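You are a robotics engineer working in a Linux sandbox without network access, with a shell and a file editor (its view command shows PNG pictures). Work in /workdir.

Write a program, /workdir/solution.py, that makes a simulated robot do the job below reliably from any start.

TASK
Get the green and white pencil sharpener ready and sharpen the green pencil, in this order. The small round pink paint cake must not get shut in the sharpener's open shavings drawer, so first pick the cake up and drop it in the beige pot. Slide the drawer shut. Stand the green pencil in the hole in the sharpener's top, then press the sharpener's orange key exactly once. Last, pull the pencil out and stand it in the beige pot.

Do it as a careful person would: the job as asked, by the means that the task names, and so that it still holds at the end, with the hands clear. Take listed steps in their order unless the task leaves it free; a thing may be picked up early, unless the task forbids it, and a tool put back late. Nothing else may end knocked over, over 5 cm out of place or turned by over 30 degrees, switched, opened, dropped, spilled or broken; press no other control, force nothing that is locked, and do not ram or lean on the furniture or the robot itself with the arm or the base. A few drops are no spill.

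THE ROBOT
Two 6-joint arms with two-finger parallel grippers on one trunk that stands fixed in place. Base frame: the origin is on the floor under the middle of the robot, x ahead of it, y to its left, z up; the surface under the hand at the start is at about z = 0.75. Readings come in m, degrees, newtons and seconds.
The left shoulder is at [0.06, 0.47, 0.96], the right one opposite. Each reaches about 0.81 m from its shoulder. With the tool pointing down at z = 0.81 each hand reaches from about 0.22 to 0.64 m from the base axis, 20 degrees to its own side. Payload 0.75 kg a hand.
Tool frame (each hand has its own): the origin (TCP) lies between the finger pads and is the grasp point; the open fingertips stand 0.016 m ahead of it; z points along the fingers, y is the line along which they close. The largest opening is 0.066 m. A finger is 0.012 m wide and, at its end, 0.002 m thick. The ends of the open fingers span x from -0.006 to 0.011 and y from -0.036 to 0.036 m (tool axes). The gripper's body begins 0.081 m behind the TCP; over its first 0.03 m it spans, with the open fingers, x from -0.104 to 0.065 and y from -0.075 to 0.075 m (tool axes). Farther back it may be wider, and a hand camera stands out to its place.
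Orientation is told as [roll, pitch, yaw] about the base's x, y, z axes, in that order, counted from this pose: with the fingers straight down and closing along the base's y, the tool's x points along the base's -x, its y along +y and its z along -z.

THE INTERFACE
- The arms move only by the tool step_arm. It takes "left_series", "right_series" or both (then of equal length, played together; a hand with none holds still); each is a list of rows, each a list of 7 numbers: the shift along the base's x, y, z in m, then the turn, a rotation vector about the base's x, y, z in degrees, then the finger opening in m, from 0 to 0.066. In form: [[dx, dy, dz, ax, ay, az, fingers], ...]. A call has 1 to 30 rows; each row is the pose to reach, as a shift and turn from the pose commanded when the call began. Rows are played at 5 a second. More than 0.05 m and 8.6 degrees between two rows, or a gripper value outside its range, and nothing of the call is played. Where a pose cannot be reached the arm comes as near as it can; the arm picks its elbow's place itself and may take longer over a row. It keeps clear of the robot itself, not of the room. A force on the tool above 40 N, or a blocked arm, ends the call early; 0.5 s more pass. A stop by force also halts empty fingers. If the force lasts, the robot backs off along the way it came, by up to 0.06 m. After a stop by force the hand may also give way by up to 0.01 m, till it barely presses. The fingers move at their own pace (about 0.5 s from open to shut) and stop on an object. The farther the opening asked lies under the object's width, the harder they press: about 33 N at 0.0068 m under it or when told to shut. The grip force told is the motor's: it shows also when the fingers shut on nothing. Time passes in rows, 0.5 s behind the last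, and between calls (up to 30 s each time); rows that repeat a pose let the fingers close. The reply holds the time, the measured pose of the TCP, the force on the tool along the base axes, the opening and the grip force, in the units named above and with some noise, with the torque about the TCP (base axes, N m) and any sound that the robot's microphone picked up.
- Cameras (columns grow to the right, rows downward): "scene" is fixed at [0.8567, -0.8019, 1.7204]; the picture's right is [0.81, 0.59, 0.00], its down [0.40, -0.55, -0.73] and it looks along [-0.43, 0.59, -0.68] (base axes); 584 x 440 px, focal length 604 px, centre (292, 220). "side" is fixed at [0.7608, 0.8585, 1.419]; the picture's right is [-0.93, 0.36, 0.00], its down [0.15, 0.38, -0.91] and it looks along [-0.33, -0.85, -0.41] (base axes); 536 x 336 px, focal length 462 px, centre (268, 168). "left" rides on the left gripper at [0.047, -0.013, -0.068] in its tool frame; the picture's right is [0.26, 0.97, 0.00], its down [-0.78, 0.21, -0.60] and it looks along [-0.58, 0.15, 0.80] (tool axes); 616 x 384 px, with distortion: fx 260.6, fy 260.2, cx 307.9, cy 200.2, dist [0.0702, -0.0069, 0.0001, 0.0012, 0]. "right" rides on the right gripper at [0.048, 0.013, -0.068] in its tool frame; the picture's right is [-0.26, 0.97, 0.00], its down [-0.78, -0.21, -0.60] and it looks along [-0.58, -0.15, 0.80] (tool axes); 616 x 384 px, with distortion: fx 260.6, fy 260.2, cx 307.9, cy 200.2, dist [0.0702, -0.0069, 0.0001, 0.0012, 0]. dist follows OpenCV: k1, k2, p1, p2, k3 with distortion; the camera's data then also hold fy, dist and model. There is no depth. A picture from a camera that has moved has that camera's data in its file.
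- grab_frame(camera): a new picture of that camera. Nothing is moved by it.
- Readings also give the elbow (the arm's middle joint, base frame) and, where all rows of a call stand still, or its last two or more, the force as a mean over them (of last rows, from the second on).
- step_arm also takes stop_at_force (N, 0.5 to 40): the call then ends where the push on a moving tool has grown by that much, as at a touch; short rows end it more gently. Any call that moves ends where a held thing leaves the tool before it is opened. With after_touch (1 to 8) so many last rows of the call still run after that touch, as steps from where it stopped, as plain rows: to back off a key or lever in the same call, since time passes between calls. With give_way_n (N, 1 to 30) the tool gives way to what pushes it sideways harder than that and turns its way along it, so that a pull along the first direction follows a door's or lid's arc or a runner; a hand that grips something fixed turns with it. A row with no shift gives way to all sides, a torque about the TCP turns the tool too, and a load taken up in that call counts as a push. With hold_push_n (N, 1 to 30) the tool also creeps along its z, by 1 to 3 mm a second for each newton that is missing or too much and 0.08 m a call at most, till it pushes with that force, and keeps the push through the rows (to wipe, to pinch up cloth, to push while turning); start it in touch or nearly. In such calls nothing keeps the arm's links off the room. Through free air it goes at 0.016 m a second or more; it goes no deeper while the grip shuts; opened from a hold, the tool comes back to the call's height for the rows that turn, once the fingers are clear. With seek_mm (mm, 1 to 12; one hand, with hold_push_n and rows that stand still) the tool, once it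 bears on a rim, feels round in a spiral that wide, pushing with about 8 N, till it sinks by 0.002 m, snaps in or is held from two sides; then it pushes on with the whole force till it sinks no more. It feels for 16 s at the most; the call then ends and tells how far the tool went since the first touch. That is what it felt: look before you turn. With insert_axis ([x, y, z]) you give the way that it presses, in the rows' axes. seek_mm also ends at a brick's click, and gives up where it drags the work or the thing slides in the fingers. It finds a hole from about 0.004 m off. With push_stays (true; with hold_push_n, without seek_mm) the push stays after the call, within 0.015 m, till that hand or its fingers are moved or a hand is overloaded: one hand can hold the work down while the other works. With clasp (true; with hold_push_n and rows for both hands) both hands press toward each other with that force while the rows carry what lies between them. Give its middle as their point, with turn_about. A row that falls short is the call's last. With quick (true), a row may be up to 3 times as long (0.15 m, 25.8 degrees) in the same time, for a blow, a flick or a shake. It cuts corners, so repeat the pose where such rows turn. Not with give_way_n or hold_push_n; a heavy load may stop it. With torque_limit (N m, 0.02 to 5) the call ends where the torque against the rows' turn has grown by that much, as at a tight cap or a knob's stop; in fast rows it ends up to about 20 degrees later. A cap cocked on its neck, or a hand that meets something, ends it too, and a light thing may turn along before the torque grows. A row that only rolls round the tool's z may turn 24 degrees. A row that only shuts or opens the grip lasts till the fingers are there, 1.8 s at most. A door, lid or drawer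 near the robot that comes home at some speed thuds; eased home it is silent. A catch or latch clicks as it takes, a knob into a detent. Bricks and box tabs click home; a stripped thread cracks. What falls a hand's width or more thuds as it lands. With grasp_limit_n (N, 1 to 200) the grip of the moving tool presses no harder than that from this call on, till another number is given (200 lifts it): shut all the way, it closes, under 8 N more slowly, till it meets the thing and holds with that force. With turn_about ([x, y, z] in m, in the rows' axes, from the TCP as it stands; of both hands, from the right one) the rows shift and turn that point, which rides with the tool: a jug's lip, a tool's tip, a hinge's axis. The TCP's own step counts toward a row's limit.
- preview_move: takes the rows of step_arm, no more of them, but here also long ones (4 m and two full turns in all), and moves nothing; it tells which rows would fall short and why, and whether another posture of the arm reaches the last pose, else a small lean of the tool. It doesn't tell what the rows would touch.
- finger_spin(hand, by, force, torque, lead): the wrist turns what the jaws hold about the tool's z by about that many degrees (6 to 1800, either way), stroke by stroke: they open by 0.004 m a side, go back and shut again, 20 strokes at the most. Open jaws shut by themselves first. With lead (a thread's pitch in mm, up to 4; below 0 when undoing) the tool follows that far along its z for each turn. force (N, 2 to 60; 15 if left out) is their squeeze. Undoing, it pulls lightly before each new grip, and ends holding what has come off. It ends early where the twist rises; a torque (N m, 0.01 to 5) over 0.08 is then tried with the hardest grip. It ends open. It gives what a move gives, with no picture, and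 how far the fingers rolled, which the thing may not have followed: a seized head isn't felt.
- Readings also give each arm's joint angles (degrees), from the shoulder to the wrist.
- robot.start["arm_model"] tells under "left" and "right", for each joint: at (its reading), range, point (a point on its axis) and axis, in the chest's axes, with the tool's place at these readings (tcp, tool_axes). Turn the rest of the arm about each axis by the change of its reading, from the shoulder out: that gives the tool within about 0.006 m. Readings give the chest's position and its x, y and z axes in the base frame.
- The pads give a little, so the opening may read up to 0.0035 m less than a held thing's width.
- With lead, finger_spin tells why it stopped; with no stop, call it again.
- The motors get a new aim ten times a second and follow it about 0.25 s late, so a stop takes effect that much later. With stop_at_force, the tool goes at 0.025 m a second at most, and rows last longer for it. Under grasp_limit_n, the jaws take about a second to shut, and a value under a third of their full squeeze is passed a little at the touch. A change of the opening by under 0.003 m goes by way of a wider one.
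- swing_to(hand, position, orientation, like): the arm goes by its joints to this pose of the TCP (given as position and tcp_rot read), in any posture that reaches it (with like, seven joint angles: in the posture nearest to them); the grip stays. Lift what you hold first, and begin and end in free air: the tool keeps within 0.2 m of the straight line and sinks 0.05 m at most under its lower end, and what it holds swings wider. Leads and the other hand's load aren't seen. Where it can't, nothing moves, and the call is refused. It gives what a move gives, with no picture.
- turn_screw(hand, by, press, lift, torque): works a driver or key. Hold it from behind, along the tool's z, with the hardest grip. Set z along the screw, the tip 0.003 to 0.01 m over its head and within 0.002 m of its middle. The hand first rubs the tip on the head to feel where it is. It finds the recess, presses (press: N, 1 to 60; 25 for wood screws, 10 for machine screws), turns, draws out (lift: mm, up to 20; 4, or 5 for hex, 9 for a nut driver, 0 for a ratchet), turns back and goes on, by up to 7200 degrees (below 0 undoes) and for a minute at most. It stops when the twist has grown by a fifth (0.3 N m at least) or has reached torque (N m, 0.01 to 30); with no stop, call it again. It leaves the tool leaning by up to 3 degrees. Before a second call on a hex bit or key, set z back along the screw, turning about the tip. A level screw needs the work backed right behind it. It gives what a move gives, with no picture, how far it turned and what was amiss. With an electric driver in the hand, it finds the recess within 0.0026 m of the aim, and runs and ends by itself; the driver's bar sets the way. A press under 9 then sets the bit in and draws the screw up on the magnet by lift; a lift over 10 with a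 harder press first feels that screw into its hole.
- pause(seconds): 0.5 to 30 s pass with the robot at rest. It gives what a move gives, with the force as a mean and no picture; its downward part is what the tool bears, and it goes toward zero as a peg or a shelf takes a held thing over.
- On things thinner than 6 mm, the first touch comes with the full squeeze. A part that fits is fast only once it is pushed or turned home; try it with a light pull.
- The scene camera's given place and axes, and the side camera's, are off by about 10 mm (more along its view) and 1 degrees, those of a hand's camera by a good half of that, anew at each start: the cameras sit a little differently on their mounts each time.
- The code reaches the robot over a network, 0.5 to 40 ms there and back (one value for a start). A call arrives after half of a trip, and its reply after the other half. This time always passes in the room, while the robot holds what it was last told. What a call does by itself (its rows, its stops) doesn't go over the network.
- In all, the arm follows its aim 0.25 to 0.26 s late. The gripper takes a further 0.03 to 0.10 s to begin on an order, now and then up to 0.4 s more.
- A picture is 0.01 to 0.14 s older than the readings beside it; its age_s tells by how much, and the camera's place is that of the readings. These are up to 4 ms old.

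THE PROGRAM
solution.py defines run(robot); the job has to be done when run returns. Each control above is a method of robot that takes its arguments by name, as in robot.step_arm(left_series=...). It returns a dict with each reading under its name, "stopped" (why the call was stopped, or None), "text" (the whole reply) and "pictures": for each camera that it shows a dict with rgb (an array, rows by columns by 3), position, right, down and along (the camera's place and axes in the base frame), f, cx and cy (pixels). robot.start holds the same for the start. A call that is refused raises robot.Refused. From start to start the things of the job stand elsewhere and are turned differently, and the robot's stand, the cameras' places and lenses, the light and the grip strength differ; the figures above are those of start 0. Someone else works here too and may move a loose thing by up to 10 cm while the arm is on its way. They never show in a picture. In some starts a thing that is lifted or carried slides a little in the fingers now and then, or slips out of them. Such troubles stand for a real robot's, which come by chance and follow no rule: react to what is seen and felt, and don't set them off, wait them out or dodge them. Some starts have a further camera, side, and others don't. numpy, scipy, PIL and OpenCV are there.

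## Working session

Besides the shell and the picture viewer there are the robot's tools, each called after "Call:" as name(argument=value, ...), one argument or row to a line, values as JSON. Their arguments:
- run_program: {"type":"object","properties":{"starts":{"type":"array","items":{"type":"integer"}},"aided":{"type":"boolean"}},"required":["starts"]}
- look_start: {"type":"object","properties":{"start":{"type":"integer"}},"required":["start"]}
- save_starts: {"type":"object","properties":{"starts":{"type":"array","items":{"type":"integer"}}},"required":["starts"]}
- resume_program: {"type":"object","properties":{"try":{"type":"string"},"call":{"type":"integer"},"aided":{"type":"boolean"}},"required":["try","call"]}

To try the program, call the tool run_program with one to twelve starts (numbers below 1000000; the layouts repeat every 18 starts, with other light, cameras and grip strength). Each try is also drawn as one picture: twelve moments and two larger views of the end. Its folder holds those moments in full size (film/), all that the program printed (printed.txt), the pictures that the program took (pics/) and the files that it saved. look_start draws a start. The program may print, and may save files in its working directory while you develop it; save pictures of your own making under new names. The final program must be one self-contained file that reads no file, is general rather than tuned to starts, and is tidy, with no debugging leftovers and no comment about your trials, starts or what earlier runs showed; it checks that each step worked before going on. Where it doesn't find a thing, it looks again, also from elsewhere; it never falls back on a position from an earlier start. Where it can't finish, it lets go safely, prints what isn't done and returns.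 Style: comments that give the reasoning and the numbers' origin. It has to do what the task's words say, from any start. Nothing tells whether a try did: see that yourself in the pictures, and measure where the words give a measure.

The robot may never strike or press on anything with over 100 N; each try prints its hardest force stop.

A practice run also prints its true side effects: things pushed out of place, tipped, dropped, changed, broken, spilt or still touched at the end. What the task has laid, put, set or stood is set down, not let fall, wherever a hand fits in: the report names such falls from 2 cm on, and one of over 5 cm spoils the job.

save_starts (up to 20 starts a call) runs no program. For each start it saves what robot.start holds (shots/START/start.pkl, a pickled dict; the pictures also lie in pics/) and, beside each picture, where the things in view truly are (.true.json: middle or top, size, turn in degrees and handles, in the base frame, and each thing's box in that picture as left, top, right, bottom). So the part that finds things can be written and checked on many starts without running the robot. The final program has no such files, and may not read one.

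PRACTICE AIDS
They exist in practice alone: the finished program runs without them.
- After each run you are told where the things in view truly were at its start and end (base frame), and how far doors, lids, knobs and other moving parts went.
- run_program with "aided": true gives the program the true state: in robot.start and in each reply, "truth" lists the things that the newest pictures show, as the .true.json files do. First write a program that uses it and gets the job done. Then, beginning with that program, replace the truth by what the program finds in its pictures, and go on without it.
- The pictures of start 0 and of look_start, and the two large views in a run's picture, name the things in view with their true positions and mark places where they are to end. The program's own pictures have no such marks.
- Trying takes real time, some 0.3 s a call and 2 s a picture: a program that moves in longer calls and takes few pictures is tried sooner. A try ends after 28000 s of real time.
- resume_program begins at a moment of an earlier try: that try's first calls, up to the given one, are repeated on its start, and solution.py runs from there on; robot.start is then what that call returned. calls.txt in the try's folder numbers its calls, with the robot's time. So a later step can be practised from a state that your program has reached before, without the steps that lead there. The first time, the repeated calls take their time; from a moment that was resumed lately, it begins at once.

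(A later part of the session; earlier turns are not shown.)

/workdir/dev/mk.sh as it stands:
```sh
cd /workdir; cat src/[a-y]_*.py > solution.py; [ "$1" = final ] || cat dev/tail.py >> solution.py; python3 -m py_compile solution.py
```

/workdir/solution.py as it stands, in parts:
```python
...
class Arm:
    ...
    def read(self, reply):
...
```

View /workdir/runs/035_start218/film.png

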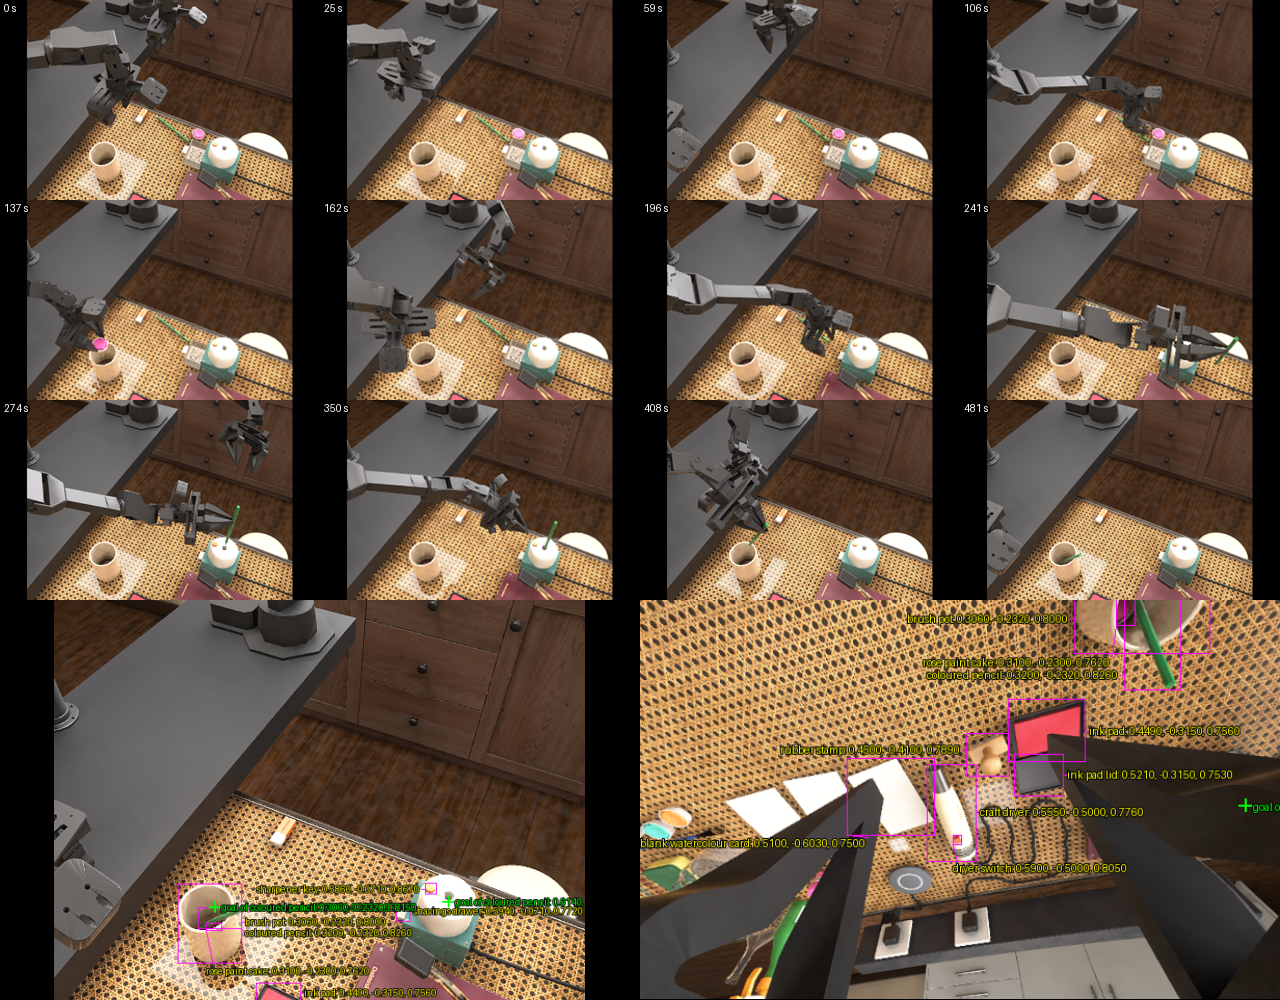

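Call:
run_program(
  starts=[220,221,222,223,224,225,226,227,228,229,230,231],
)

```text
start 220: the program ran to its end; ended at 528 s after 231 calls; force stops 0; side effects: none; picture: runs/036_start220/film.png
truly, at the start (base frame, m): rose paint cake middle [0.495, -0.14, 0.756], turned -86.0 degrees; brush pot middle [0.232, -0.063, 0.8], turned -110.0 degrees; shavings drawer middle [0.54, -0.022, 0.772], slid to 0.054 (shut 0.0, open 0.055); coloured pencil middle [0.449, -0.097, 0.753], turned 78.0 degrees; sharpener hole top [0.614, -0.02, 0.823], turned -89.0 degrees; sharpener key middle [0.586, -0.021, 0.867], slid to -0.0 (shut 0.0, open 0.003); eraser middle [0.3, 0.05, 0.756], turned -90.0 degrees; ink pad middle [0.449, -0.265, 0.756], turned -90.0 degrees; rubber stamp middle [0.45, -0.36, 0.789], turned -78.0 degrees; ink pad lid middle [0.521, -0.265, 0.753], turned to 180.0 degrees (shut 0.0, open 180.0); electric pencil sharpener middle [0.614, -0.02, 0.808], turned -89.0 degrees; embosser lever middle [0.649, -0.14, 0.846], turned to -24.0 degrees (shut -24.0, open 1.0); card embosser middle [0.65, -0.14, 0.775], turned -90.0 degrees
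truly, at the end (base frame, m): rose paint cake middle [0.233, -0.062, 0.762], turned -64.0 degrees; brush pot middle [0.232, -0.063, 0.8], turned -110.0 degrees; shavings drawer middle [0.594, -0.021, 0.772], slid to 0.0 (shut 0.0, open 0.055); coloured pencil middle [0.231, -0.049, 0.826], turned -89.0 degrees; sharpener hole top [0.614, -0.02, 0.823], turned -89.0 degrees; sharpener key middle [0.586, -0.021, 0.867], slid to -0.0 (shut 0.0, open 0.003); rubber stamp middle [0.45, -0.36, 0.789], turned -78.0 degrees; ink pad middle [0.449, -0.265, 0.756], turned -90.0 degrees; dryer switch middle [0.59, -0.45, 0.805], slid to 0.0 (shut 0.0, open 0.01); craft dryer middle [0.555, -0.45, 0.776], turned 180.0 degrees; blank watercolour card middle [0.51, -0.553, 0.75], turned -83.0 degrees; ink pad lid middle [0.521, -0.265, 0.753], turned to 180.0 degrees (shut 0.0, open 180.0)
truly, parts that move: shavings drawer slides from 0 (shut) to 55 (open) mm: 54 at the start, -0 to 54 on the way, 0 at the end; sharpener key slides from 0 (shut) to 3 (open) mm: -0 at the start, -0 to 3 on the way, -0 at the end; ink pad lid turns from 0 (shut) to 180 (open) degrees: 180 at the start, 180 to 180 on the way, 180 at the end; embosser lever turns from -24 (shut) to 1 (open) degrees: -24 at the start, -24 to -24 on the way, -24 at the end; dryer switch slides from 0 (shut) to 10 (open) mm: 0 at the start, 0 to 0 on the way, 0 at the end
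setback: a thing is no longer where it was
done

start 221: the program ran to its end; ended at 527 s after 235 calls; force stops 0; side effects: none; picture: runs/036_start221/film.png
truly, at the start (base frame, m): rose paint cake middle [0.462, -0.058, 0.756], turned -90.0 degrees; brush pot middle [0.245, -0.01, 0.8], turned 40.0 degrees; shavings drawer middle [0.54, 0.028, 0.772], slid to 0.054 (shut 0.0, open 0.055); coloured pencil middle [0.419, 0.095, 0.753], turned -146.0 degrees; sharpener hole top [0.614, 0.03, 0.823], turned -89.0 degrees; sharpener key middle [0.586, 0.029, 0.867], slid to -0.0 (shut 0.0, open 0.003); eraser middle [0.3, 0.1, 0.756], turned -90.0 degrees; electric pencil sharpener middle [0.614, 0.03, 0.808], turned -89.0 degrees; ink pad middle [0.449, -0.215, 0.756], turned -90.0 degrees; rubber stamp middle [0.45, -0.31, 0.789], turned -78.0 degrees; embosser lever middle [0.649, -0.09, 0.846], turned to -24.0 degrees (shut -24.0, open 1.0); ink pad lid middle [0.521, -0.215, 0.753], turned to 180.0 degrees (shut 0.0, open 180.0)
truly, at the end (base frame, m): rose paint cake middle [0.245, -0.009, 0.762], turned -112.0 degrees; brush pot middle [0.245, -0.01, 0.8], turned 40.0 degrees; shavings drawer middle [0.594, 0.029, 0.772], slid to 0.0 (shut 0.0, open 0.055); coloured pencil middle [0.236, 0.0, 0.826], turned -45.0 degrees; sharpener hole top [0.614, 0.03, 0.823], turned -89.0 degrees; sharpener key middle [0.586, 0.029, 0.867], slid to -0.0 (shut 0.0, open 0.003); rubber stamp middle [0.45, -0.31, 0.789], turned -78.0 degrees; dryer switch middle [0.59, -0.4, 0.805], slid to 0.0 (shut 0.0, open 0.01); blank watercolour card middle [0.51, -0.503, 0.75], turned -83.0 degrees; craft dryer middle [0.555, -0.4, 0.776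], turned 180.0 degrees; ink pad middle [0.449, -0.215, 0.756], turned -90.0 degrees
truly, parts that move: shavings drawer slides from 0 (shut) to 55 (open) mm: 54 at the start, -0 to 54 on the way, 0 at the end; sharpener key slides from 0 (shut) to 3 (open) mm: -0 at the start, -0 to 3 on the way, -0 at the end; embosser lever turns from -24 (shut) to 1 (open) degrees: -24 at the start, -24 to -24 on the way, -24 at the end; ink pad lid turns from 0 (shut) to 180 (open) degrees: 180 at the start, 180 to 180 on the way, 180 at the end; dryer switch slides from 0 (shut) to 10 (open) mm: 0 at the start, 0 to 0 on the way, 0 at the end
setback: a thing is no longer where it was
done

start 222: the program ran to its end; ended at 423 s after 201 calls; force stops 0; side effects: none; picture: runs/036_start222/film.png
truly, at the start (base frame, m): rose paint cake middle [0.394, -0.01, 0.756], turned 64.0 degrees; brush pot middle [0.321, -0.244, 0.8], turned -52.0 degrees; shavings drawer middle [0.54, 0.028, 0.772], slid to 0.054 (shut 0.0, open 0.055); coloured pencil middle [0.398, 0.099, 0.753], turned 145.0 degrees; sharpener hole top [0.614, 0.03, 0.823], turned -89.0 degrees; sharpener key middle [0.586, 0.029, 0.867], slid to -0.0 (shut 0.0, open 0.003); eraser middle [0.3, 0.1, 0.756], turned -90.0 degrees; electric pencil sharpener middle [0.614, 0.03, 0.808], turned -89.0 degrees; ink pad middle [0.449, -0.215, 0.756], turned -90.0 degrees; rubber stamp middle [0.45, -0.31, 0.789], turned -78.0 degrees; ink pad lid middle [0.521, -0.215, 0.753], turned to 180.0 degrees (shut 0.0, open 180.0); embosser lever middle [0.649, -0.09, 0.846], turned to -24.0 degrees (shut -24.0, open 1.0)
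truly, at the end (base frame, m): rose paint cake middle [0.319, -0.246, 0.762], turned 54.0 degrees; brush pot middle [0.321, -0.244, 0.8], turned -52.0 degrees; shavings drawer middle [0.594, 0.029, 0.772], slid to 0.0 (shut 0.0, open 0.055); coloured pencil middle [0.313, -0.256, 0.826], turned 50.0 degrees; sharpener hole top [0.614, 0.029, 0.823], turned -88.0 degrees; sharpener key middle [0.586, 0.029, 0.867], slid to -0.0 (shut 0.0, open 0.003); rubber stamp middle [0.45, -0.31, 0.789], turned -78.0 degrees; dryer switch middle [0.59, -0.4, 0.805], slid to 0.0 (shut 0.0, open 0.01); blank watercolour card middle [0.51, -0.503, 0.75], turned -83.0 degrees; craft dryer middle [0.555, -0.4, 0.776], turned 180.0 degrees; ink pad middle [0.449, -0.215, 0.756], turned -90.0 degrees
truly, parts that move: shavings drawer slides from 0 (shut) to 55 (open) mm: 54 at the start, -0 to 54 on the way, 0 at the end; sharpener key slides from 0 (shut) to 3 (open) mm: -0 at the start, -0 to 3 on the way, -0 at the end; ink pad lid turns from 0 (shut) to 180 (open) degrees: 180 at the start, 180 to 180 on the way, 180 at the end; embosser lever turns from -24 (shut) to 1 (open) degrees: -24 at the start, -24 to -24 on the way, -24 at the end; dryer switch slides from 0 (shut) to 10 (open) mm: 0 at the start, 0 to 0 on the way, 0 at the end
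done

start 223: the program ran to its end; ended at 415 s after 215 calls; force stops 0; side effects: none; picture: runs/036_start223/film.png
truly, at the start (base frame, m): rose paint cake middle [0.49, -0.04, 0.756], turned 34.0 degrees; brush pot middle [0.31, -0.118, 0.8], turned -111.0 degrees; shavings drawer middle [0.54, 0.028, 0.772], slid to 0.054 (shut 0.0, open 0.055); coloured pencil middle [0.372, 0.052, 0.753], turned 71.0 degrees; sharpener hole top [0.614, 0.03, 0.823], turned -89.0 degrees; sharpener key middle [0.586, 0.029, 0.867], slid to -0.0 (shut 0.0, open 0.003); eraser middle [0.3, 0.1, 0.756], turned -90.0 degrees; electric pencil sharpener middle [0.614, 0.03, 0.808], turned -89.0 degrees; ink pad middle [0.449, -0.215, 0.756], turned -90.0 degrees; rubber stamp middle [0.45, -0.31, 0.789], turned -78.0 degrees; embosser lever middle [0.649, -0.09, 0.846], turned to -24.0 degrees (shut -24.0, open 1.0); ink pad lid middle [0.521, -0.215, 0.753], turned to 180.0 degrees (shut 0.0, open 180.0)
truly, at the end (base frame, m): rose paint cake middle [0.317, -0.108, 0.762], turned 45.0 degrees; brush pot middle [0.31, -0.118, 0.8], turned -111.0 degrees; shavings drawer middle [0.594, 0.029, 0.772], slid to 0.0 (shut 0.0, open 0.055); coloured pencil middle [0.313, -0.101, 0.827], turned -65.0 degrees; sharpener hole top [0.614, 0.03, 0.823], turned -89.0 degrees; sharpener key middle [0.586, 0.029, 0.867], slid to -0.0 (shut 0.0, open 0.003); rubber stamp middle [0.45, -0.31, 0.789], turned -78.0 degrees; dryer switch middle [0.59, -0.4, 0.805], slid to 0.0 (shut 0.0, open 0.01); blank watercolour card middle [0.51, -0.503, 0.75], turned -83.0 degrees; craft dryer middle [0.555, -0.4, 0.776], turned 180.0 degrees; ink pad middle [0.449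, -0.215, 0.756], turned -90.0 degrees
truly, parts that move: shavings drawer slides from 0 (shut) to 55 (open) mm: 54 at the start, -0 to 54 on the way, 0 at the end; sharpener key slides from 0 (shut) to 3 (open) mm: -0 at the start, -0 to 3 on the way, -0 at the end; embosser lever turns from -24 (shut) to 1 (open) degrees: -24 at the start, -24 to -24 on the way, -24 at the end; ink pad lid turns from 0 (shut) to 180 (open) degrees: 180 at the start, 180 to 180 on the way, 180 at the end; dryer switch slides from 0 (shut) to 10 (open) mm: 0 at the start, 0 to 0 on the way, 0 at the end
done

start 224: the program ran to its end; ended at 556 s after 245 calls; force stops 0; side effects: none; picture: runs/036_start224/film.png
truly, at the start (base frame, m): rose paint cake middle [0.407, -0.004, 0.756], turned -52.0 degrees; brush pot middle [0.317, -0.134, 0.8], turned 64.0 degrees; shavings drawer middle [0.54, -0.072, 0.772], slid to 0.054 (shut 0.0, open 0.055); coloured pencil middle [0.423, -0.223, 0.753], turned -174.0 degrees; sharpener hole top [0.614, -0.07, 0.823], turned -89.0 degrees; sharpener key middle [0.586, -0.071, 0.867], slid to -0.0 (shut 0.0, open 0.003); eraser middle [0.3, 0.0, 0.756], turned -90.0 degrees; ink pad middle [0.449, -0.315, 0.756], turned -90.0 degrees; rubber stamp middle [0.45, -0.41, 0.789], turned -78.0 degrees
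truly, at the end (base frame, m): rose paint cake middle [0.316, -0.134, 0.762], turned -52.0 degrees; brush pot middle [0.317, -0.134, 0.8], turned 64.0 degrees; shavings drawer middle [0.594, -0.071, 0.772], slid to 0.0 (shut 0.0, open 0.055); coloured pencil middle [0.318, -0.12, 0.826], turned -91.0 degrees; sharpener hole top [0.614, -0.07, 0.823], turned -89.0 degrees; sharpener key middle [0.586, -0.071, 0.867], slid to -0.0 (shut 0.0, open 0.003); rubber stamp middle [0.45, -0.41, 0.789], turned -78.0 degrees; ink pad middle [0.449, -0.315, 0.756], turned -90.0 degrees; dryer switch middle [0.59, -0.5, 0.805], slid to 0.0 (shut 0.0, open 0.01); ink pad lid middle [0.521, -0.315, 0.753], turned to 180.0 degrees (shut 0.0, open 180.0); craft dryer middle [0.555, -0.5, 0.776], turned 180.0 degrees; blank watercolour card middle [0.51, -0.603, 0.75], turned -83.0 degrees
truly, parts that move: shavings drawer slides from 0 (shut) to 55 (open) mm: 54 at the start, -0 to 54 on the way, 0 at the end; sharpener key slides from 0 (shut) to 3 (open) mm: -0 at the start, -0 to 3 on the way, -0 at the end; dryer switch slides from 0 (shut) to 10 (open) mm: 0 at the start, 0 to 0 on the way, 0 at the end; ink pad lid turns from 0 (shut) to 180 (open) degrees: 180 at the start, 180 to 180 on the way, 180 at the end; embosser lever turns from -24 (shut) to 1 (open) degrees: -24 at the start, -24 to -24 on the way, -24 at the end
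setback: a thing is no longer where it was
done

start 225: the program ran to its end; ended at 425 s after 204 calls; force stops 0; side effects: none; picture: runs/036_start225/film.png
truly, at the start (base frame, m): rose paint cake middle [0.434, 0.096, 0.756], turned 110.0 degrees; brush pot middle [0.336, -0.183, 0.8], turned -81.0 degrees; shavings drawer middle [0.54, 0.028, 0.772], slid to 0.054 (shut 0.0, open 0.055); coloured pencil middle [0.316, 0.018, 0.753], turned 6.0 degrees; sharpener hole top [0.614, 0.03, 0.823], turned -89.0 degrees; sharpener key middle [0.586, 0.029, 0.867], slid to -0.0 (shut 0.0, open 0.003); eraser middle [0.3, 0.1, 0.756], turned -90.0 degrees; ink pad middle [0.449, -0.215, 0.756], turned -90.0 degrees; rubber stamp middle [0.45, -0.31, 0.789], turned -78.0 degrees; ink pad lid middle [0.521, -0.215, 0.753], turned to 180.0 degrees (shut 0.0, open 180.0); electric pencil sharpener middle [0.614, 0.03, 0.808], turned -89.0 degrees; embosser lever middle [0.649, -0.09, 0.846], turned to -24.0 degrees (shut -24.0, open 1.0); card embosser middle [0.65, -0.09, 0.775], turned -90.0 degrees; dryer switch middle [0.59, -0.4, 0.805], slid to 0.0 (shut 0.0, open 0.01); craft dryer middle [0.555, -0.4, 0.776], turned 180.0 degrees
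truly, at the end (base frame, m): rose paint cake middle [0.336, -0.181, 0.762], turned 100.0 degrees; brush pot middle [0.336, -0.183, 0.8], turned -81.0 degrees; shavings drawer middle [0.594, 0.029, 0.772], slid to 0.0 (shut 0.0, open 0.055); coloured pencil middle [0.323, -0.191, 0.826], turned 12.0 degrees; sharpener hole top [0.614, 0.03, 0.823], turned -88.0 degrees; sharpener key middle [0.586, 0.029, 0.867], slid to -0.0 (shut 0.0, open 0.003); rubber stamp middle [0.45, -0.31, 0.789], turned -78.0 degrees; dryer switch middle [0.59, -0.4, 0.805], slid to 0.0 (shut 0.0, open 0.01); blank watercolour card middle [0.51, -0.503, 0.75], turned -83.0 degrees; craft dryer middle [0.555, -0.4, 0.776], turned 180.0 degrees; ink pad middle [0.449, -0.215, 0.756], turned -90.0 degrees; blank watercolour card middle [0.498, -0.625, 0.75], turned -93.0 degrees
truly, parts that move: shavings drawer slides from 0 (shut) to 55 (open) mm: 54 at the start, -0 to 54 on the way, 0 at the end; sharpener key slides from 0 (shut) to 3 (open) mm: -0 at the start, -0 to 3 on the way, -0 at the end; ink pad lid turns from 0 (shut) to 180 (open) degrees: 180 at the start, 180 to 180 on the way, 180 at the end; embosser lever turns from -24 (shut) to 1 (open) degrees: -24 at the start, -24 to -24 on the way, -24 at the end; dryer switch slides from 0 (shut) to 10 (open) mm: 0 at the start, 0 to 0 on the way, 0 at the end
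done

start 226: the program ran to its end; ended at 448 s after 207 calls; force stops 0; side effects: none; picture: runs/036_start226/film.png
truly, at the start (base frame, m): rose paint cake middle [0.615, 0.133, 0.756], turned 156.0 degrees; brush pot middle [0.248, -0.059, 0.8], turned 112.0 degrees; shavings drawer middle [0.54, 0.028, 0.772], slid to 0.054 (shut 0.0, open 0.055); coloured pencil middle [0.39, -0.015, 0.753], turned 96.0 degrees; sharpener hole top [0.614, 0.03, 0.823], turned -89.0 degrees; sharpener key middle [0.586, 0.029, 0.867], slid to -0.0 (shut 0.0, open 0.003); ink pad middle [0.449, -0.215, 0.756], turned -90.0 degrees; rubber stamp middle [0.45, -0.31, 0.789], turned -78.0 degrees; ink pad lid middle [0.521, -0.215, 0.753], turned to 180.0 degrees (shut 0.0, open 180.0); eraser middle [0.3, 0.1, 0.756], turned -90.0 degrees; embosser lever middle [0.649, -0.09, 0.846], turned to -24.0 degrees (shut -24.0, open 1.0); electric pencil sharpener middle [0.614, 0.03, 0.808], turned -89.0 degrees; dryer switch middle [0.59, -0.4, 0.805], slid to 0.0 (shut 0.0, open 0.01); craft dryer middle [0.555, -0.4, 0.776], turned 180.0 degrees; card embosser middle [0.65, -0.09, 0.775], turned -90.0 degrees
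truly, at the end (base frame, m): rose paint cake middle [0.248, -0.051, 0.762], turned 107.0 degrees; brush pot middle [0.248, -0.059, 0.8], turned 112.0 degrees; shavings drawer middle [0.594, 0.029, 0.772], slid to 0.0 (shut 0.0, open 0.055); coloured pencil middle [0.258, -0.049, 0.826], turned -135.0 degrees; sharpener hole top [0.614, 0.03, 0.823], turned -89.0 degrees; sharpener key middle [0.586, 0.029, 0.867], slid to -0.0 (shut 0.0, open 0.003); rubber stamp middle [0.45, -0.31, 0.789], turned -78.0 degrees; dryer switch middle [0.59, -0.4, 0.805], slid to 0.0 (shut 0.0, open 0.01); blank watercolour card middle [0.51, -0.503, 0.75], turned -83.0 degrees; craft dryer middle [0.555, -0.4, 0.776], turned 180.0 degrees; ink pad middle [0.449, -0.215, 0.756], turned -90.0 degrees; blank watercolour card middle [0.498, -0.625, 0.75], turned -93.0 degrees
truly, parts that move: shavings drawer slides from 0 (shut) to 55 (open) mm: 54 at the start, 0 to 54 on the way, 0 at the end; sharpener key slides from 0 (shut) to 3 (open) mm: -0 at the start, -0 to 3 on the way, -0 at the end; ink pad lid turns from 0 (shut) to 180 (open) degrees: 180 at the start, 180 to 180 on the way, 180 at the end; embosser lever turns from -24 (shut) to 1 (open) degrees: -24 at the start, -24 to -24 on the way, -24 at the end; dryer switch slides from 0 (shut) to 10 (open) mm: 0 at the start, 0 to 0 on the way, 0 at the end
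done

start 227: the program ran to its end; ended at 441 s after 214 calls; force stops 0; side effects: none; picture: runs/036_start227/film.png
truly, at the start (base frame, m): rose paint cake middle [0.467, -0.033, 0.756], turned 157.0 degrees; brush pot middle [0.316, -0.183, 0.8], turned 176.0 degrees; shavings drawer middle [0.54, 0.028, 0.772], slid to 0.054 (shut 0.0, open 0.055); coloured pencil middle [0.408, 0.041, 0.753], turned 26.0 degrees; sharpener hole top [0.614, 0.03, 0.823], turned -89.0 degrees; sharpener key middle [0.586, 0.029, 0.867], slid to -0.0 (shut 0.0, open 0.003); eraser middle [0.3, 0.1, 0.756], turned -90.0 degrees; ink pad middle [0.449, -0.215, 0.756], turned -90.0 degrees; rubber stamp middle [0.45, -0.31, 0.789], turned -78.0 degrees; ink pad lid middle [0.521, -0.215, 0.753], turned to 180.0 degrees (shut 0.0, open 180.0); electric pencil sharpener middle [0.614, 0.03, 0.808], turned -89.0 degrees; embosser lever middle [0.649, -0.09, 0.846], turned to -24.0 degrees (shut -24.0, open 1.0)
truly, at the end (base frame, m): rose paint cake middle [0.315, -0.183, 0.762], turned 157.0 degrees; brush pot middle [0.316, -0.183, 0.8], turned 176.0 degrees; shavings drawer middle [0.594, 0.029, 0.772], slid to 0.0 (shut 0.0, open 0.055); coloured pencil middle [0.312, -0.169, 0.826], turned -84.0 degrees; sharpener hole top [0.614, 0.03, 0.823], turned -89.0 degrees; sharpener key middle [0.586, 0.029, 0.867], slid to -0.0 (shut 0.0, open 0.003); rubber stamp middle [0.45, -0.31, 0.789], turned -78.0 degrees; dryer switch middle [0.59, -0.4, 0.805], slid to 0.0 (shut 0.0, open 0.01); blank watercolour card middle [0.51, -0.503, 0.75], turned -83.0 degrees; craft dryer middle [0.555, -0.4, 0.776], turned 180.0 degrees; ink pad middle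 [0.449, -0.215, 0.756], turned -90.0 degrees
truly, parts that move: shavings drawer slides from 0 (shut) to 55 (open) mm: 54 at the start, -0 to 54 on the way, 0 at the end; sharpener key slides from 0 (shut) to 3 (open) mm: -0 at the start, -0 to 3 on the way, -0 at the end; ink pad lid turns from 0 (shut) to 180 (open) degrees: 180 at the start, 180 to 180 on the way, 180 at the end; embosser lever turns from -24 (shut) to 1 (open) degrees: -24 at the start, -24 to -24 on the way, -24 at the end; dryer switch slides from 0 (shut) to 10 (open) mm: 0 at the start, 0 to 0 on the way, 0 at the end
done

start 228: the program ran to its end; ended at 437 s after 197 calls; force stops 0; side effects: none; picture: runs/036_start228/film.png
truly, at the start (base frame, m): rose paint cake middle [0.506, -0.142, 0.756], turned 147.0 degrees; brush pot middle [0.311, -0.205, 0.8], turned -111.0 degrees; shavings drawer middle [0.59, -0.072, 0.772], slid to 0.054 (shut 0.0, open 0.055); coloured pencil middle [0.486, -0.119, 0.753], turned 78.0 degrees; sharpener hole top [0.664, -0.07, 0.823], turned -89.0 degrees; sharpener key middle [0.636, -0.071, 0.867], slid to -0.0 (shut 0.0, open 0.003); eraser middle [0.35, 0.0, 0.756], turned -90.0 degrees; ink pad middle [0.499, -0.315, 0.756], turned -90.0 degrees; rubber stamp middle [0.5, -0.41, 0.789], turned -78.0 degrees; ink pad lid middle [0.571, -0.315, 0.753], turned to 180.0 degrees (shut 0.0, open 180.0); embosser lever middle [0.699, -0.19, 0.846], turned to -24.0 degrees (shut -24.0, open 1.0); electric pencil sharpener middle [0.664, -0.07, 0.808], turned -89.0 degrees; card embosser middle [0.7, -0.19, 0.775], turned -90.0 degrees
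truly, at the end (base frame, m): rose paint cake middle [0.319, -0.205, 0.762], turned 146.0 degrees; brush pot middle [0.311, -0.205, 0.8], turned -111.0 degrees; shavings drawer middle [0.644, -0.071, 0.772], slid to 0.0 (shut 0.0, open 0.055); coloured pencil middle [0.319, -0.194, 0.826], turned -131.0 degrees; sharpener hole top [0.664, -0.07, 0.823], turned -89.0 degrees; sharpener key middle [0.636, -0.071, 0.867], slid to -0.0 (shut 0.0, open 0.003); rubber stamp middle [0.5, -0.41, 0.789], turned -78.0 degrees; ink pad middle [0.499, -0.315, 0.756], turned -90.0 degrees
truly, parts that move: shavings drawer slides from 0 (shut) to 55 (open) mm: 54 at the start, -0 to 54 on the way, 0 at the end; sharpener key slides from 0 (shut) to 3 (open) mm: -0 at the start, -0 to 3 on the way, -0 at the end; ink pad lid turns from 0 (shut) to 180 (open) degrees: 180 at the start, 180 to 180 on the way, 180 at the end; embosser lever turns from -24 (shut) to 1 (open) degrees: -24 at the start, -24 to -24 on the way, -24 at the end; dryer switch slides from 0 (shut) to 10 (open) mm: 0 at the start, 0 to 0 on the way, 0 at the end
done

start 229: the program ran to its end; ended at 437 s after 208 calls; force stops 0; side effects: none; picture: runs/036_start229/film.png
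truly, at the start (base frame, m): rose paint cake middle [0.47, -0.056, 0.756], turned -167.0 degrees; brush pot middle [0.259, -0.101, 0.8], turned 26.0 degrees; shavings drawer middle [0.54, -0.021, 0.772], slid to 0.0541 (shut 0.0, open 0.055); coloured pencil middle [0.441, 0.023, 0.753], turned 147.0 degrees; sharpener hole top [0.613, -0.02, 0.823], turned -89.0 degrees; sharpener key middle [0.585, -0.02, 0.867], slid to -0.0 (shut 0.0, open 0.003); eraser middle [0.3, 0.05, 0.756], turned -90.0 degrees; electric pencil sharpener middle [0.613, -0.02, 0.808], turned -89.0 degrees; ink pad middle [0.449, -0.265, 0.756], turned -90.0 degrees; rubber stamp middle [0.45, -0.36, 0.789], turned -78.0 degrees; ink pad lid middle [0.521, -0.265, 0.753], turned to 180.0 degrees (shut 0.0, open 180.0); embosser lever middle [0.649, -0.14, 0.846], turned to -24.0 degrees (shut -24.0, open 1.0)
truly, at the end (base frame, m): rose paint cake middle [0.26, -0.101, 0.762], turned -158.0 degrees; brush pot middle [0.259, -0.101, 0.8], turned 26.0 degrees; shavings drawer middle [0.594, -0.02, 0.772], slid to 0.0 (shut 0.0, open 0.055); coloured pencil middle [0.25, -0.09, 0.826], turned -49.0 degrees; sharpener hole top [0.613, -0.02, 0.823], turned -89.0 degrees; sharpener key middle [0.585, -0.02, 0.867], slid to -0.0 (shut 0.0, open 0.003); rubber stamp middle [0.45, -0.36, 0.789], turned -78.0 degrees; ink pad middle [0.449, -0.265, 0.756], turned -90.0 degrees; dryer switch middle [0.59, -0.45, 0.805], slid to 0.0 (shut 0.0, open 0.01); craft dryer middle [0.555, -0.45, 0.776], turned 180.0 degrees; blank watercolour card middle [0.51, -0.553, 0.75], turned -83.0 degrees; ink pad lid middle [0.521, -0.265, 0.753], turned to 180.0 degrees (shut 0.0, open 180.0)
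truly, parts that move: shavings drawer slides from 0 (shut) to 55 (open) mm: 54.1 at the start, -0 to 54.1 on the way, 0 at the end; sharpener key slides from 0 (shut) to 3 (open) mm: -0 at the start, -0 to 3 on the way, -0 at the end; ink pad lid turns from 0 (shut) to 180 (open) degrees: 180 at the start, 180 to 180 on the way, 180 at the end; embosser lever turns from -24 (shut) to 1 (open) degrees: -24 at the start, -24 to -24 on the way, -24 at the end; dryer switch slides from 0 (shut) to 10 (open) mm: 0 at the start, 0 to 0 on the way, 0 at the end
done

start 230: the program ran to its end; ended at 437 s after 197 calls; force stops 0; side effects: none; picture: runs/036_start230/film.png
truly, at the start (base frame, m): rose paint cake middle [0.458, -0.109, 0.756], turned 145.0 degrees; brush pot middle [0.289, -0.072, 0.8], turned 74.0 degrees; shavings drawer middle [0.54, -0.022, 0.772], slid to 0.054 (shut 0.0, open 0.055); coloured pencil middle [0.405, 0.06, 0.753], turned 137.0 degrees; sharpener hole top [0.614, -0.02, 0.823], turned -89.0 degrees; sharpener key middle [0.586, -0.021, 0.867], slid to -0.0 (shut 0.0, open 0.003); eraser middle [0.3, 0.05, 0.756], turned -90.0 degrees; electric pencil sharpener middle [0.614, -0.02, 0.808], turned -89.0 degrees; ink pad middle [0.449, -0.265, 0.756], turned -90.0 degrees; rubber stamp middle [0.45, -0.36, 0.789], turned -78.0 degrees; ink pad lid middle [0.521, -0.265, 0.753], turned to 180.0 degrees (shut 0.0, open 180.0); embosser lever middle [0.649, -0.14, 0.846], turned to -24.0 degrees (shut -24.0, open 1.0)
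truly, at the end (base frame, m): rose paint cake middle [0.289, -0.071, 0.762], turned 165.0 degrees; brush pot middle [0.289, -0.072, 0.8], turned 74.0 degrees; shavings drawer middle [0.594, -0.021, 0.772], slid to 0.0 (shut 0.0, open 0.055); coloured pencil middle [0.286, -0.058, 0.826], turned -89.0 degrees; sharpener hole top [0.614, -0.02, 0.823], turned -89.0 degrees; sharpener key middle [0.586, -0.021, 0.867], slid to -0.0 (shut 0.0, open 0.003); rubber stamp middle [0.45, -0.36, 0.789], turned -78.0 degrees; ink pad middle [0.449, -0.265, 0.756], turned -90.0 degrees; dryer switch middle [0.59, -0.45, 0.805], slid to 0.0 (shut 0.0, open 0.01); craft dryer middle [0.555, -0.45, 0.776], turned 180.0 degrees; blank watercolour card middle [0.51, -0.553, 0.75], turned -83.0 degrees; ink pad lid middle [0.521, -0.265, 0.753], turned to 180.0 degrees (shut 0.0, open 180.0)
truly, parts that move: shavings drawer slides from 0 (shut) to 55 (open) mm: 54 at the start, -0 to 54 on the way, 0 at the end; sharpener key slides from 0 (shut) to 3 (open) mm: -0 at the start, -0 to 3 on the way, -0 at the end; ink pad lid turns from 0 (shut) to 180 (open) degrees: 180 at the start, 180 to 180 on the way, 180 at the end; embosser lever turns from -24 (shut) to 1 (open) degrees: -24 at the start, -24 to -24 on the way, -24 at the end; dryer switch slides from 0 (shut) to 10 (open) mm: 0 at the start, 0 to 0 on the way, 0 at the end
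done

start 231: the program ran to its end; ended at 406 s after 189 calls; force stops 0; side effects: none; picture: runs/036_start231/film.png
truly, at the start (base frame, m): rose paint cake middle [0.449, 0.067, 0.756], turned -2.0 degrees; brush pot middle [0.3, -0.213, 0.8], turned 80.0 degrees; shavings drawer middle [0.54, -0.022, 0.772], slid to 0.054 (shut 0.0, open 0.055); coloured pencil middle [0.392, -0.062, 0.753], turned 141.0 degrees; sharpener hole top [0.614, -0.02, 0.823], turned -89.0 degrees; sharpener key middle [0.586, -0.021, 0.867], slid to -0.0 (shut 0.0, open 0.003); eraser middle [0.3, 0.05, 0.756], turned -90.0 degrees; ink pad middle [0.449, -0.265, 0.756], turned -90.0 degrees; rubber stamp middle [0.45, -0.36, 0.789], turned -78.0 degrees; ink pad lid middle [0.521, -0.265, 0.753], turned to 180.0 degrees (shut 0.0, open 180.0); embosser lever middle [0.649, -0.14, 0.846], turned to -24.0 degrees (shut -24.0, open 1.0); electric pencil sharpener middle [0.614, -0.02, 0.808], turned -89.0 degrees; card embosser middle [0.65, -0.14, 0.775], turned -90.0 degrees
truly, at the end (base frame, m): rose paint cake middle [0.304, -0.21, 0.762], turned -12.0 degrees; brush pot middle [0.3, -0.213, 0.8], turned 80.0 degrees; shavings drawer middle [0.594, -0.021, 0.772], slid to 0.0 (shut 0.0, open 0.055); coloured pencil middle [0.308, -0.201, 0.826], turned -130.0 degrees; sharpener hole top [0.614, -0.02, 0.823], turned -89.0 degrees; sharpener key middle [0.586, -0.021, 0.867], slid to -0.0 (shut 0.0, open 0.003); rubber stamp middle [0.45, -0.36, 0.789], turned -78.0 degrees; ink pad middle [0.449, -0.265, 0.756], turned -90.0 degrees; dryer switch middle [0.59, -0.45, 0.805], slid to 0.0 (shut 0.0, open 0.01); craft dryer middle [0.555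, -0.45, 0.776], turned 180.0 degrees; blank watercolour card middle [0.51, -0.553, 0.75], turned -83.0 degrees; ink pad lid middle [0.521, -0.265, 0.753], turned to 180.0 degrees (shut 0.0, open 180.0)
truly, parts that move: shavings drawer slides from 0 (shut) to 55 (open) mm: 54 at the start, 0 to 54 on the way, 0 at the end; sharpener key slides from 0 (shut) to 3 (open) mm: -0 at the start, -0 to 3 on the way, -0 at the end; ink pad lid turns from 0 (shut) to 180 (open) degrees: 180 at the start, 180 to 180 on the way, 180 at the end; embosser lever turns from -24 (shut) to 1 (open) degrees: -24 at the start, -24 to -24 on the way, -24 at the end; dryer switch slides from 0 (shut) to 10 (open) mm: 0 at the start, 0 to 0 on the way, 0 at the end
done
```

```bash
cd /workdir; for d in runs/036_*; do echo $d $(grep SOUND $d/notes.txt | sed 's/.*heard.: //' | tr '\n' ' '); done; for s in 220 221 224; do echo == $s; grep -B3 -A1 SETBACK runs/036_start$s/notes.txt | cut -c1-330; grep -m1 survey runs/036_start$s/notes.txt | cut -c1-330; done; grep -h -B1 -A2 "t58" runs/036_*/notes.txt | grep -v ">>" | cut -c1-90 | head -50
```

```text
runs/036_start220 'click'} 'click'}
runs/036_start221 'click'} 'click'}
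runs/036_start222 'click'} 'click'}
runs/036_start223 'click'} 'click'}
runs/036_start224 'click'} 'click'}
runs/036_start225 'click'} 'click'}
runs/036_start226 'click'} 'click'}
runs/036_start227 'click'} 'click'}
runs/036_start228 'click'} 'click'}
runs/036_start229 'click'} 'click'}
runs/036_start230 'click'} 'click'}
runs/036_start231 'click'} 'click'}
== 220
89 v12 survey cake [ 0.4953 -0.1308  0.7611] pot [ 0.2321 -0.0529  0.85  ] Sharpener(hole=array([ 0.6135, -0.0113,  0.866 ]), front=array([-0.9995, -0.0318,  0.    ]), drawer=np.float64(0.05550000000000008)) Pencil(tip=array([ 0.4666, -0.0059,  0.7539]), along=array([-0.2056, -0.9786, -0.0013]))
89 v12 >> drop_cake
101 v12 approach ('r c2.5 t14 h9', array([ 0.4923, -0.1313,  0.7681]))
112 v13 SETBACK a thing is no longer where it was
199 v25 survey cake [ 0.4776 -0.1549  0.7612] pot [ 0.2321 -0.0529  0.85  ] Sharpener(hole=array([ 0.6132, -0.0109,  0.866 ]), front=array([-0.9995, -0.0326,  0.    ]), drawer=np.float64(0.05500000000000008)) Pencil(tip=array([ 0.4667, -0.0053,  0.7539]), along=array([-0.2054, -0.9787, -0.0003]))
89 v12 survey cake [ 0.4953 -0.1308  0.7611] pot [ 0.2321 -0.0529  0.85  ] Sharpener(hole=array([ 0.6135, -0.0113,  0.866 ]), front=array([-0.9995, -0.0318,  0.    ]), drawer=np.float64(0.05550000000000008)) Pencil(tip=array([ 0.4666, -0.0059,  0.7539]), along=array([-0.2056, -0.9786, -0.0013]))
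== 221
88 v12 survey cake [ 0.4565 -0.0544  0.7609] pot [ 0.2396 -0.0056  0.85  ] Sharpener(hole=array([0.6072, 0.033 , 0.866 ]), front=array([-0.9996, -0.0276,  0.    ]), drawer=np.float64(0.05500000000000008)) Pencil(tip=array([0.3441, 0.0514, 0.7539]), along=array([ 0.828 ,  0.5607, -0.007 ]))
88 v12 >> drop_cake
100 v12 approach ('r c1.7 t15 h50', array([ 0.4545, -0.0567,  0.7679]))
106 v13 SETBACK a thing is no longer where it was
189 v25 survey cake [0.4599 0.0244 0.7606] pot [ 0.2396 -0.0056  0.85  ] Sharpener(hole=array([0.6072, 0.0333, 0.866 ]), front=array([-0.9995, -0.0326,  0.    ]), drawer=np.float64(0.05500000000000008)) Pencil(tip=array([0.3454, 0.0524, 0.7539]), along=array([ 0.8286,  0.5598, -0.0059]))
88 v12 survey cake [ 0.4565 -0.0544  0.7609] pot [ 0.2396 -0.0056  0.85  ] Sharpener(hole=array([0.6072, 0.033 , 0.866 ]), front=array([-0.9996, -0.0276,  0.    ]), drawer=np.float64(0.05500000000000008)) Pencil(tip=array([0.3441, 0.0514, 0.7539]), along=array([ 0.828 ,  0.5607, -0.007 ]))
== 224
174 v19 sharpener Sharpener(hole=array([ 0.6219, -0.0782,  0.866 ]), front=array([-0.9987, -0.0514,  0.    ]), drawer=np.float64(2.7755575615628914e-17))
174 v19 >> stand_pencil_in_hole
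176 v19 approach ('r c0.9 t9 h-174', array([ 0.48  , -0.2254,  0.7626]))
188 v20 SETBACK a thing is no longer where it was
275 v32 survey cake None pot [ 0.3259 -0.1399  0.85  ] Sharpener(hole=array([ 0.6217, -0.078 ,  0.866 ]), front=array([-0.9998, -0.0188,  0.    ]), drawer=np.float64(0.00250000000000003)) Pencil(tip=array([ 0.2884, -0.2231,  0.7541]), along=array([0.995 , 0.0998, 0.0006]))
88 v12 survey cake [ 0.4161 -0.0112  0.7596] pot [ 0.3258 -0.1399  0.85  ] Sharpener(hole=array([ 0.6217, -0.0781,  0.866 ]), front=array([-0.9995, -0.0328,  0.    ]), drawer=np.float64(0.05550000000000008)) Pencil(tip=array([ 0.3484, -0.2382,  0.7539]), along=array([0.9953, 0.0969, 0.0028]))
374 v41 approach ('r c0.2 t58 h20', array([ 0.5741, -0.0158,  0.89  ]))
388 v42 unlocated right
393 v43   settled r [-0.2 -0.4  0.7]
--
364 v41 approach ('l c0.2 t58 h-59', array([0.5736, 0.043 , 0.89  ]))
388 v43   settled l [ 0.2  0.5 -0.9]
390 v43 SOUND {'heard': 'click'}
--
268 v28 approach ('l c0.1 t58 h-70', array([0.5823, 0.0403, 0.89  ]))
289 v30   settled l [-0.2  0.1 -0.6]
292 v30 SOUND {'heard': 'click'}
--
280 v28 approach ('r c0.2 t58 h20', array([0.5661, 0.0317, 0.89  ]))
305 v30   settled r [ 0.  -0.3 -1.1]
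307 v30 SOUND {'heard': 'click'}
--
389 v42 approach ('r c0.1 t58 h10', array([ 0.5819, -0.0804,  0.89  ]))
404 v43 unlocated right
411 v44   settled r [ 0.1 -0.2 -0.8]
--
287 v28 approach ('l c0.3 t58 h-70', array([0.5687, 0.0365, 0.89  ]))
315 v30   settled l [0.8 0.1 0.5]
317 v30 SOUND {'heard': 'click'}
--
286 v29 approach ('l c0.3 t58 h-10', array([0.5739, 0.032 , 0.89  ]))
311 v31   settled l [ 0.2 -0.5 -0.6]
314 v31 SOUND {'heard': 'click'}
--
300 v34 approach ('l c0.2 t58 h-59', array([0.561 , 0.0549, 0.89  ]))
319 v36   settled l [ 0.4 -0.3  0.2]
322 v36 SOUND {'heard': 'click'}
--
284 v28 approach ('r c0.1 t58 h0', array([ 0.6196, -0.0777,  0.89  ]))
298 v29 unlocated right
302 v30   settled r [-0.4  0.1 -0.5]
--
281 v28 approach ('l c0.1 t58 h-70', array([ 0.5775, -0.014 ,  0.89  ]))
301 v30   settled l [ 0.1 -0.1  0.8]
303 v30 SOUND {'heard': 'click'}
--
275 v28 approach ('l c0.2 t58 h-20', array([ 0.5642, -0.0164,  0.89  ]))
294 v30   settled l [-0.5 -0.1 -0.4]
296 v30 SOUND {'heard': 'click'}
--
265 v28 approach ('r c0.2 t58 h59', array([ 0.5732, -0.0341,  0.89  ]))
281 v30   settled r [ 0.3 -0.5  0.2]
283 v30 SOUND {'heard': 'click'}
```

```bash
cd /workdir && sh dev/mk.sh final && python3 - <<'E'
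import ast,re,collections
s=open('solution.py').read();t=ast.parse(s)
cnt=collections.Counter(re.findall(r'[A-Za-z_]\w*',re.sub(r'#.*','',s)))
names=set()
for n in ast.walk(t):
    if isinstance(n,(ast.FunctionDef,ast.ClassDef)):names.add(n.name)
    if isinstance(n,ast.Name) and isinstance(n.ctx,ast.Store):names.add(n.id)
    if isinstance(n,ast.Attribute) and isinstance(n.ctx,ast.Store):names.add(n.attr)
    if isinstance(n,ast.alias):names.add(n.asname or n.name)
print('once',[n for n in names if cnt[n]<2])
# unused args / locals per function
for f in ast.walk(t):
    if isinstance(f,ast.FunctionDef):
        loads={n.id for n in ast.walk(f) if isinstance(n,ast.Name) and isinstance(n.ctx,ast.Load)}
        st={n.id for n in ast.walk(f) if isinstance(n,ast.Name) and isinstance(n.ctx,ast.Store)}|{a.arg for a in f.args.args}
        u=st-loads-{'_','self'}
        if u:print(f.name,u)
print(len(s.split('\n')),'lines');print(re.findall(r'.*\b(?:trial|tried|earlier|runs|seed|debug|TODO|start \d).*',s))
E
python3 -m pyflakes solution.py 2>&1 | head -3; python3 -m pycodestyle --max-line-length=120 solution.py 2>&1 | head
```

```text
once ['on_plane']
1846 lines
["# The table top is woven cane: a square lattice of dark holes that runs along the base's axes.", '            # The outline runs through the middle of the outermost pixels.', '    runs = label(binary_closing(binary_opening(np.max(green, 0) > GREEN, np.ones(3)), np.ones(41)))[0]', '    if not runs.any():', '    ends = axis[runs == np.bincount(runs)[1:].argmax() + 1][[0, -1]]']
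python3.13: No module named pyflakes
python3.13: No module named pycodestyle
```

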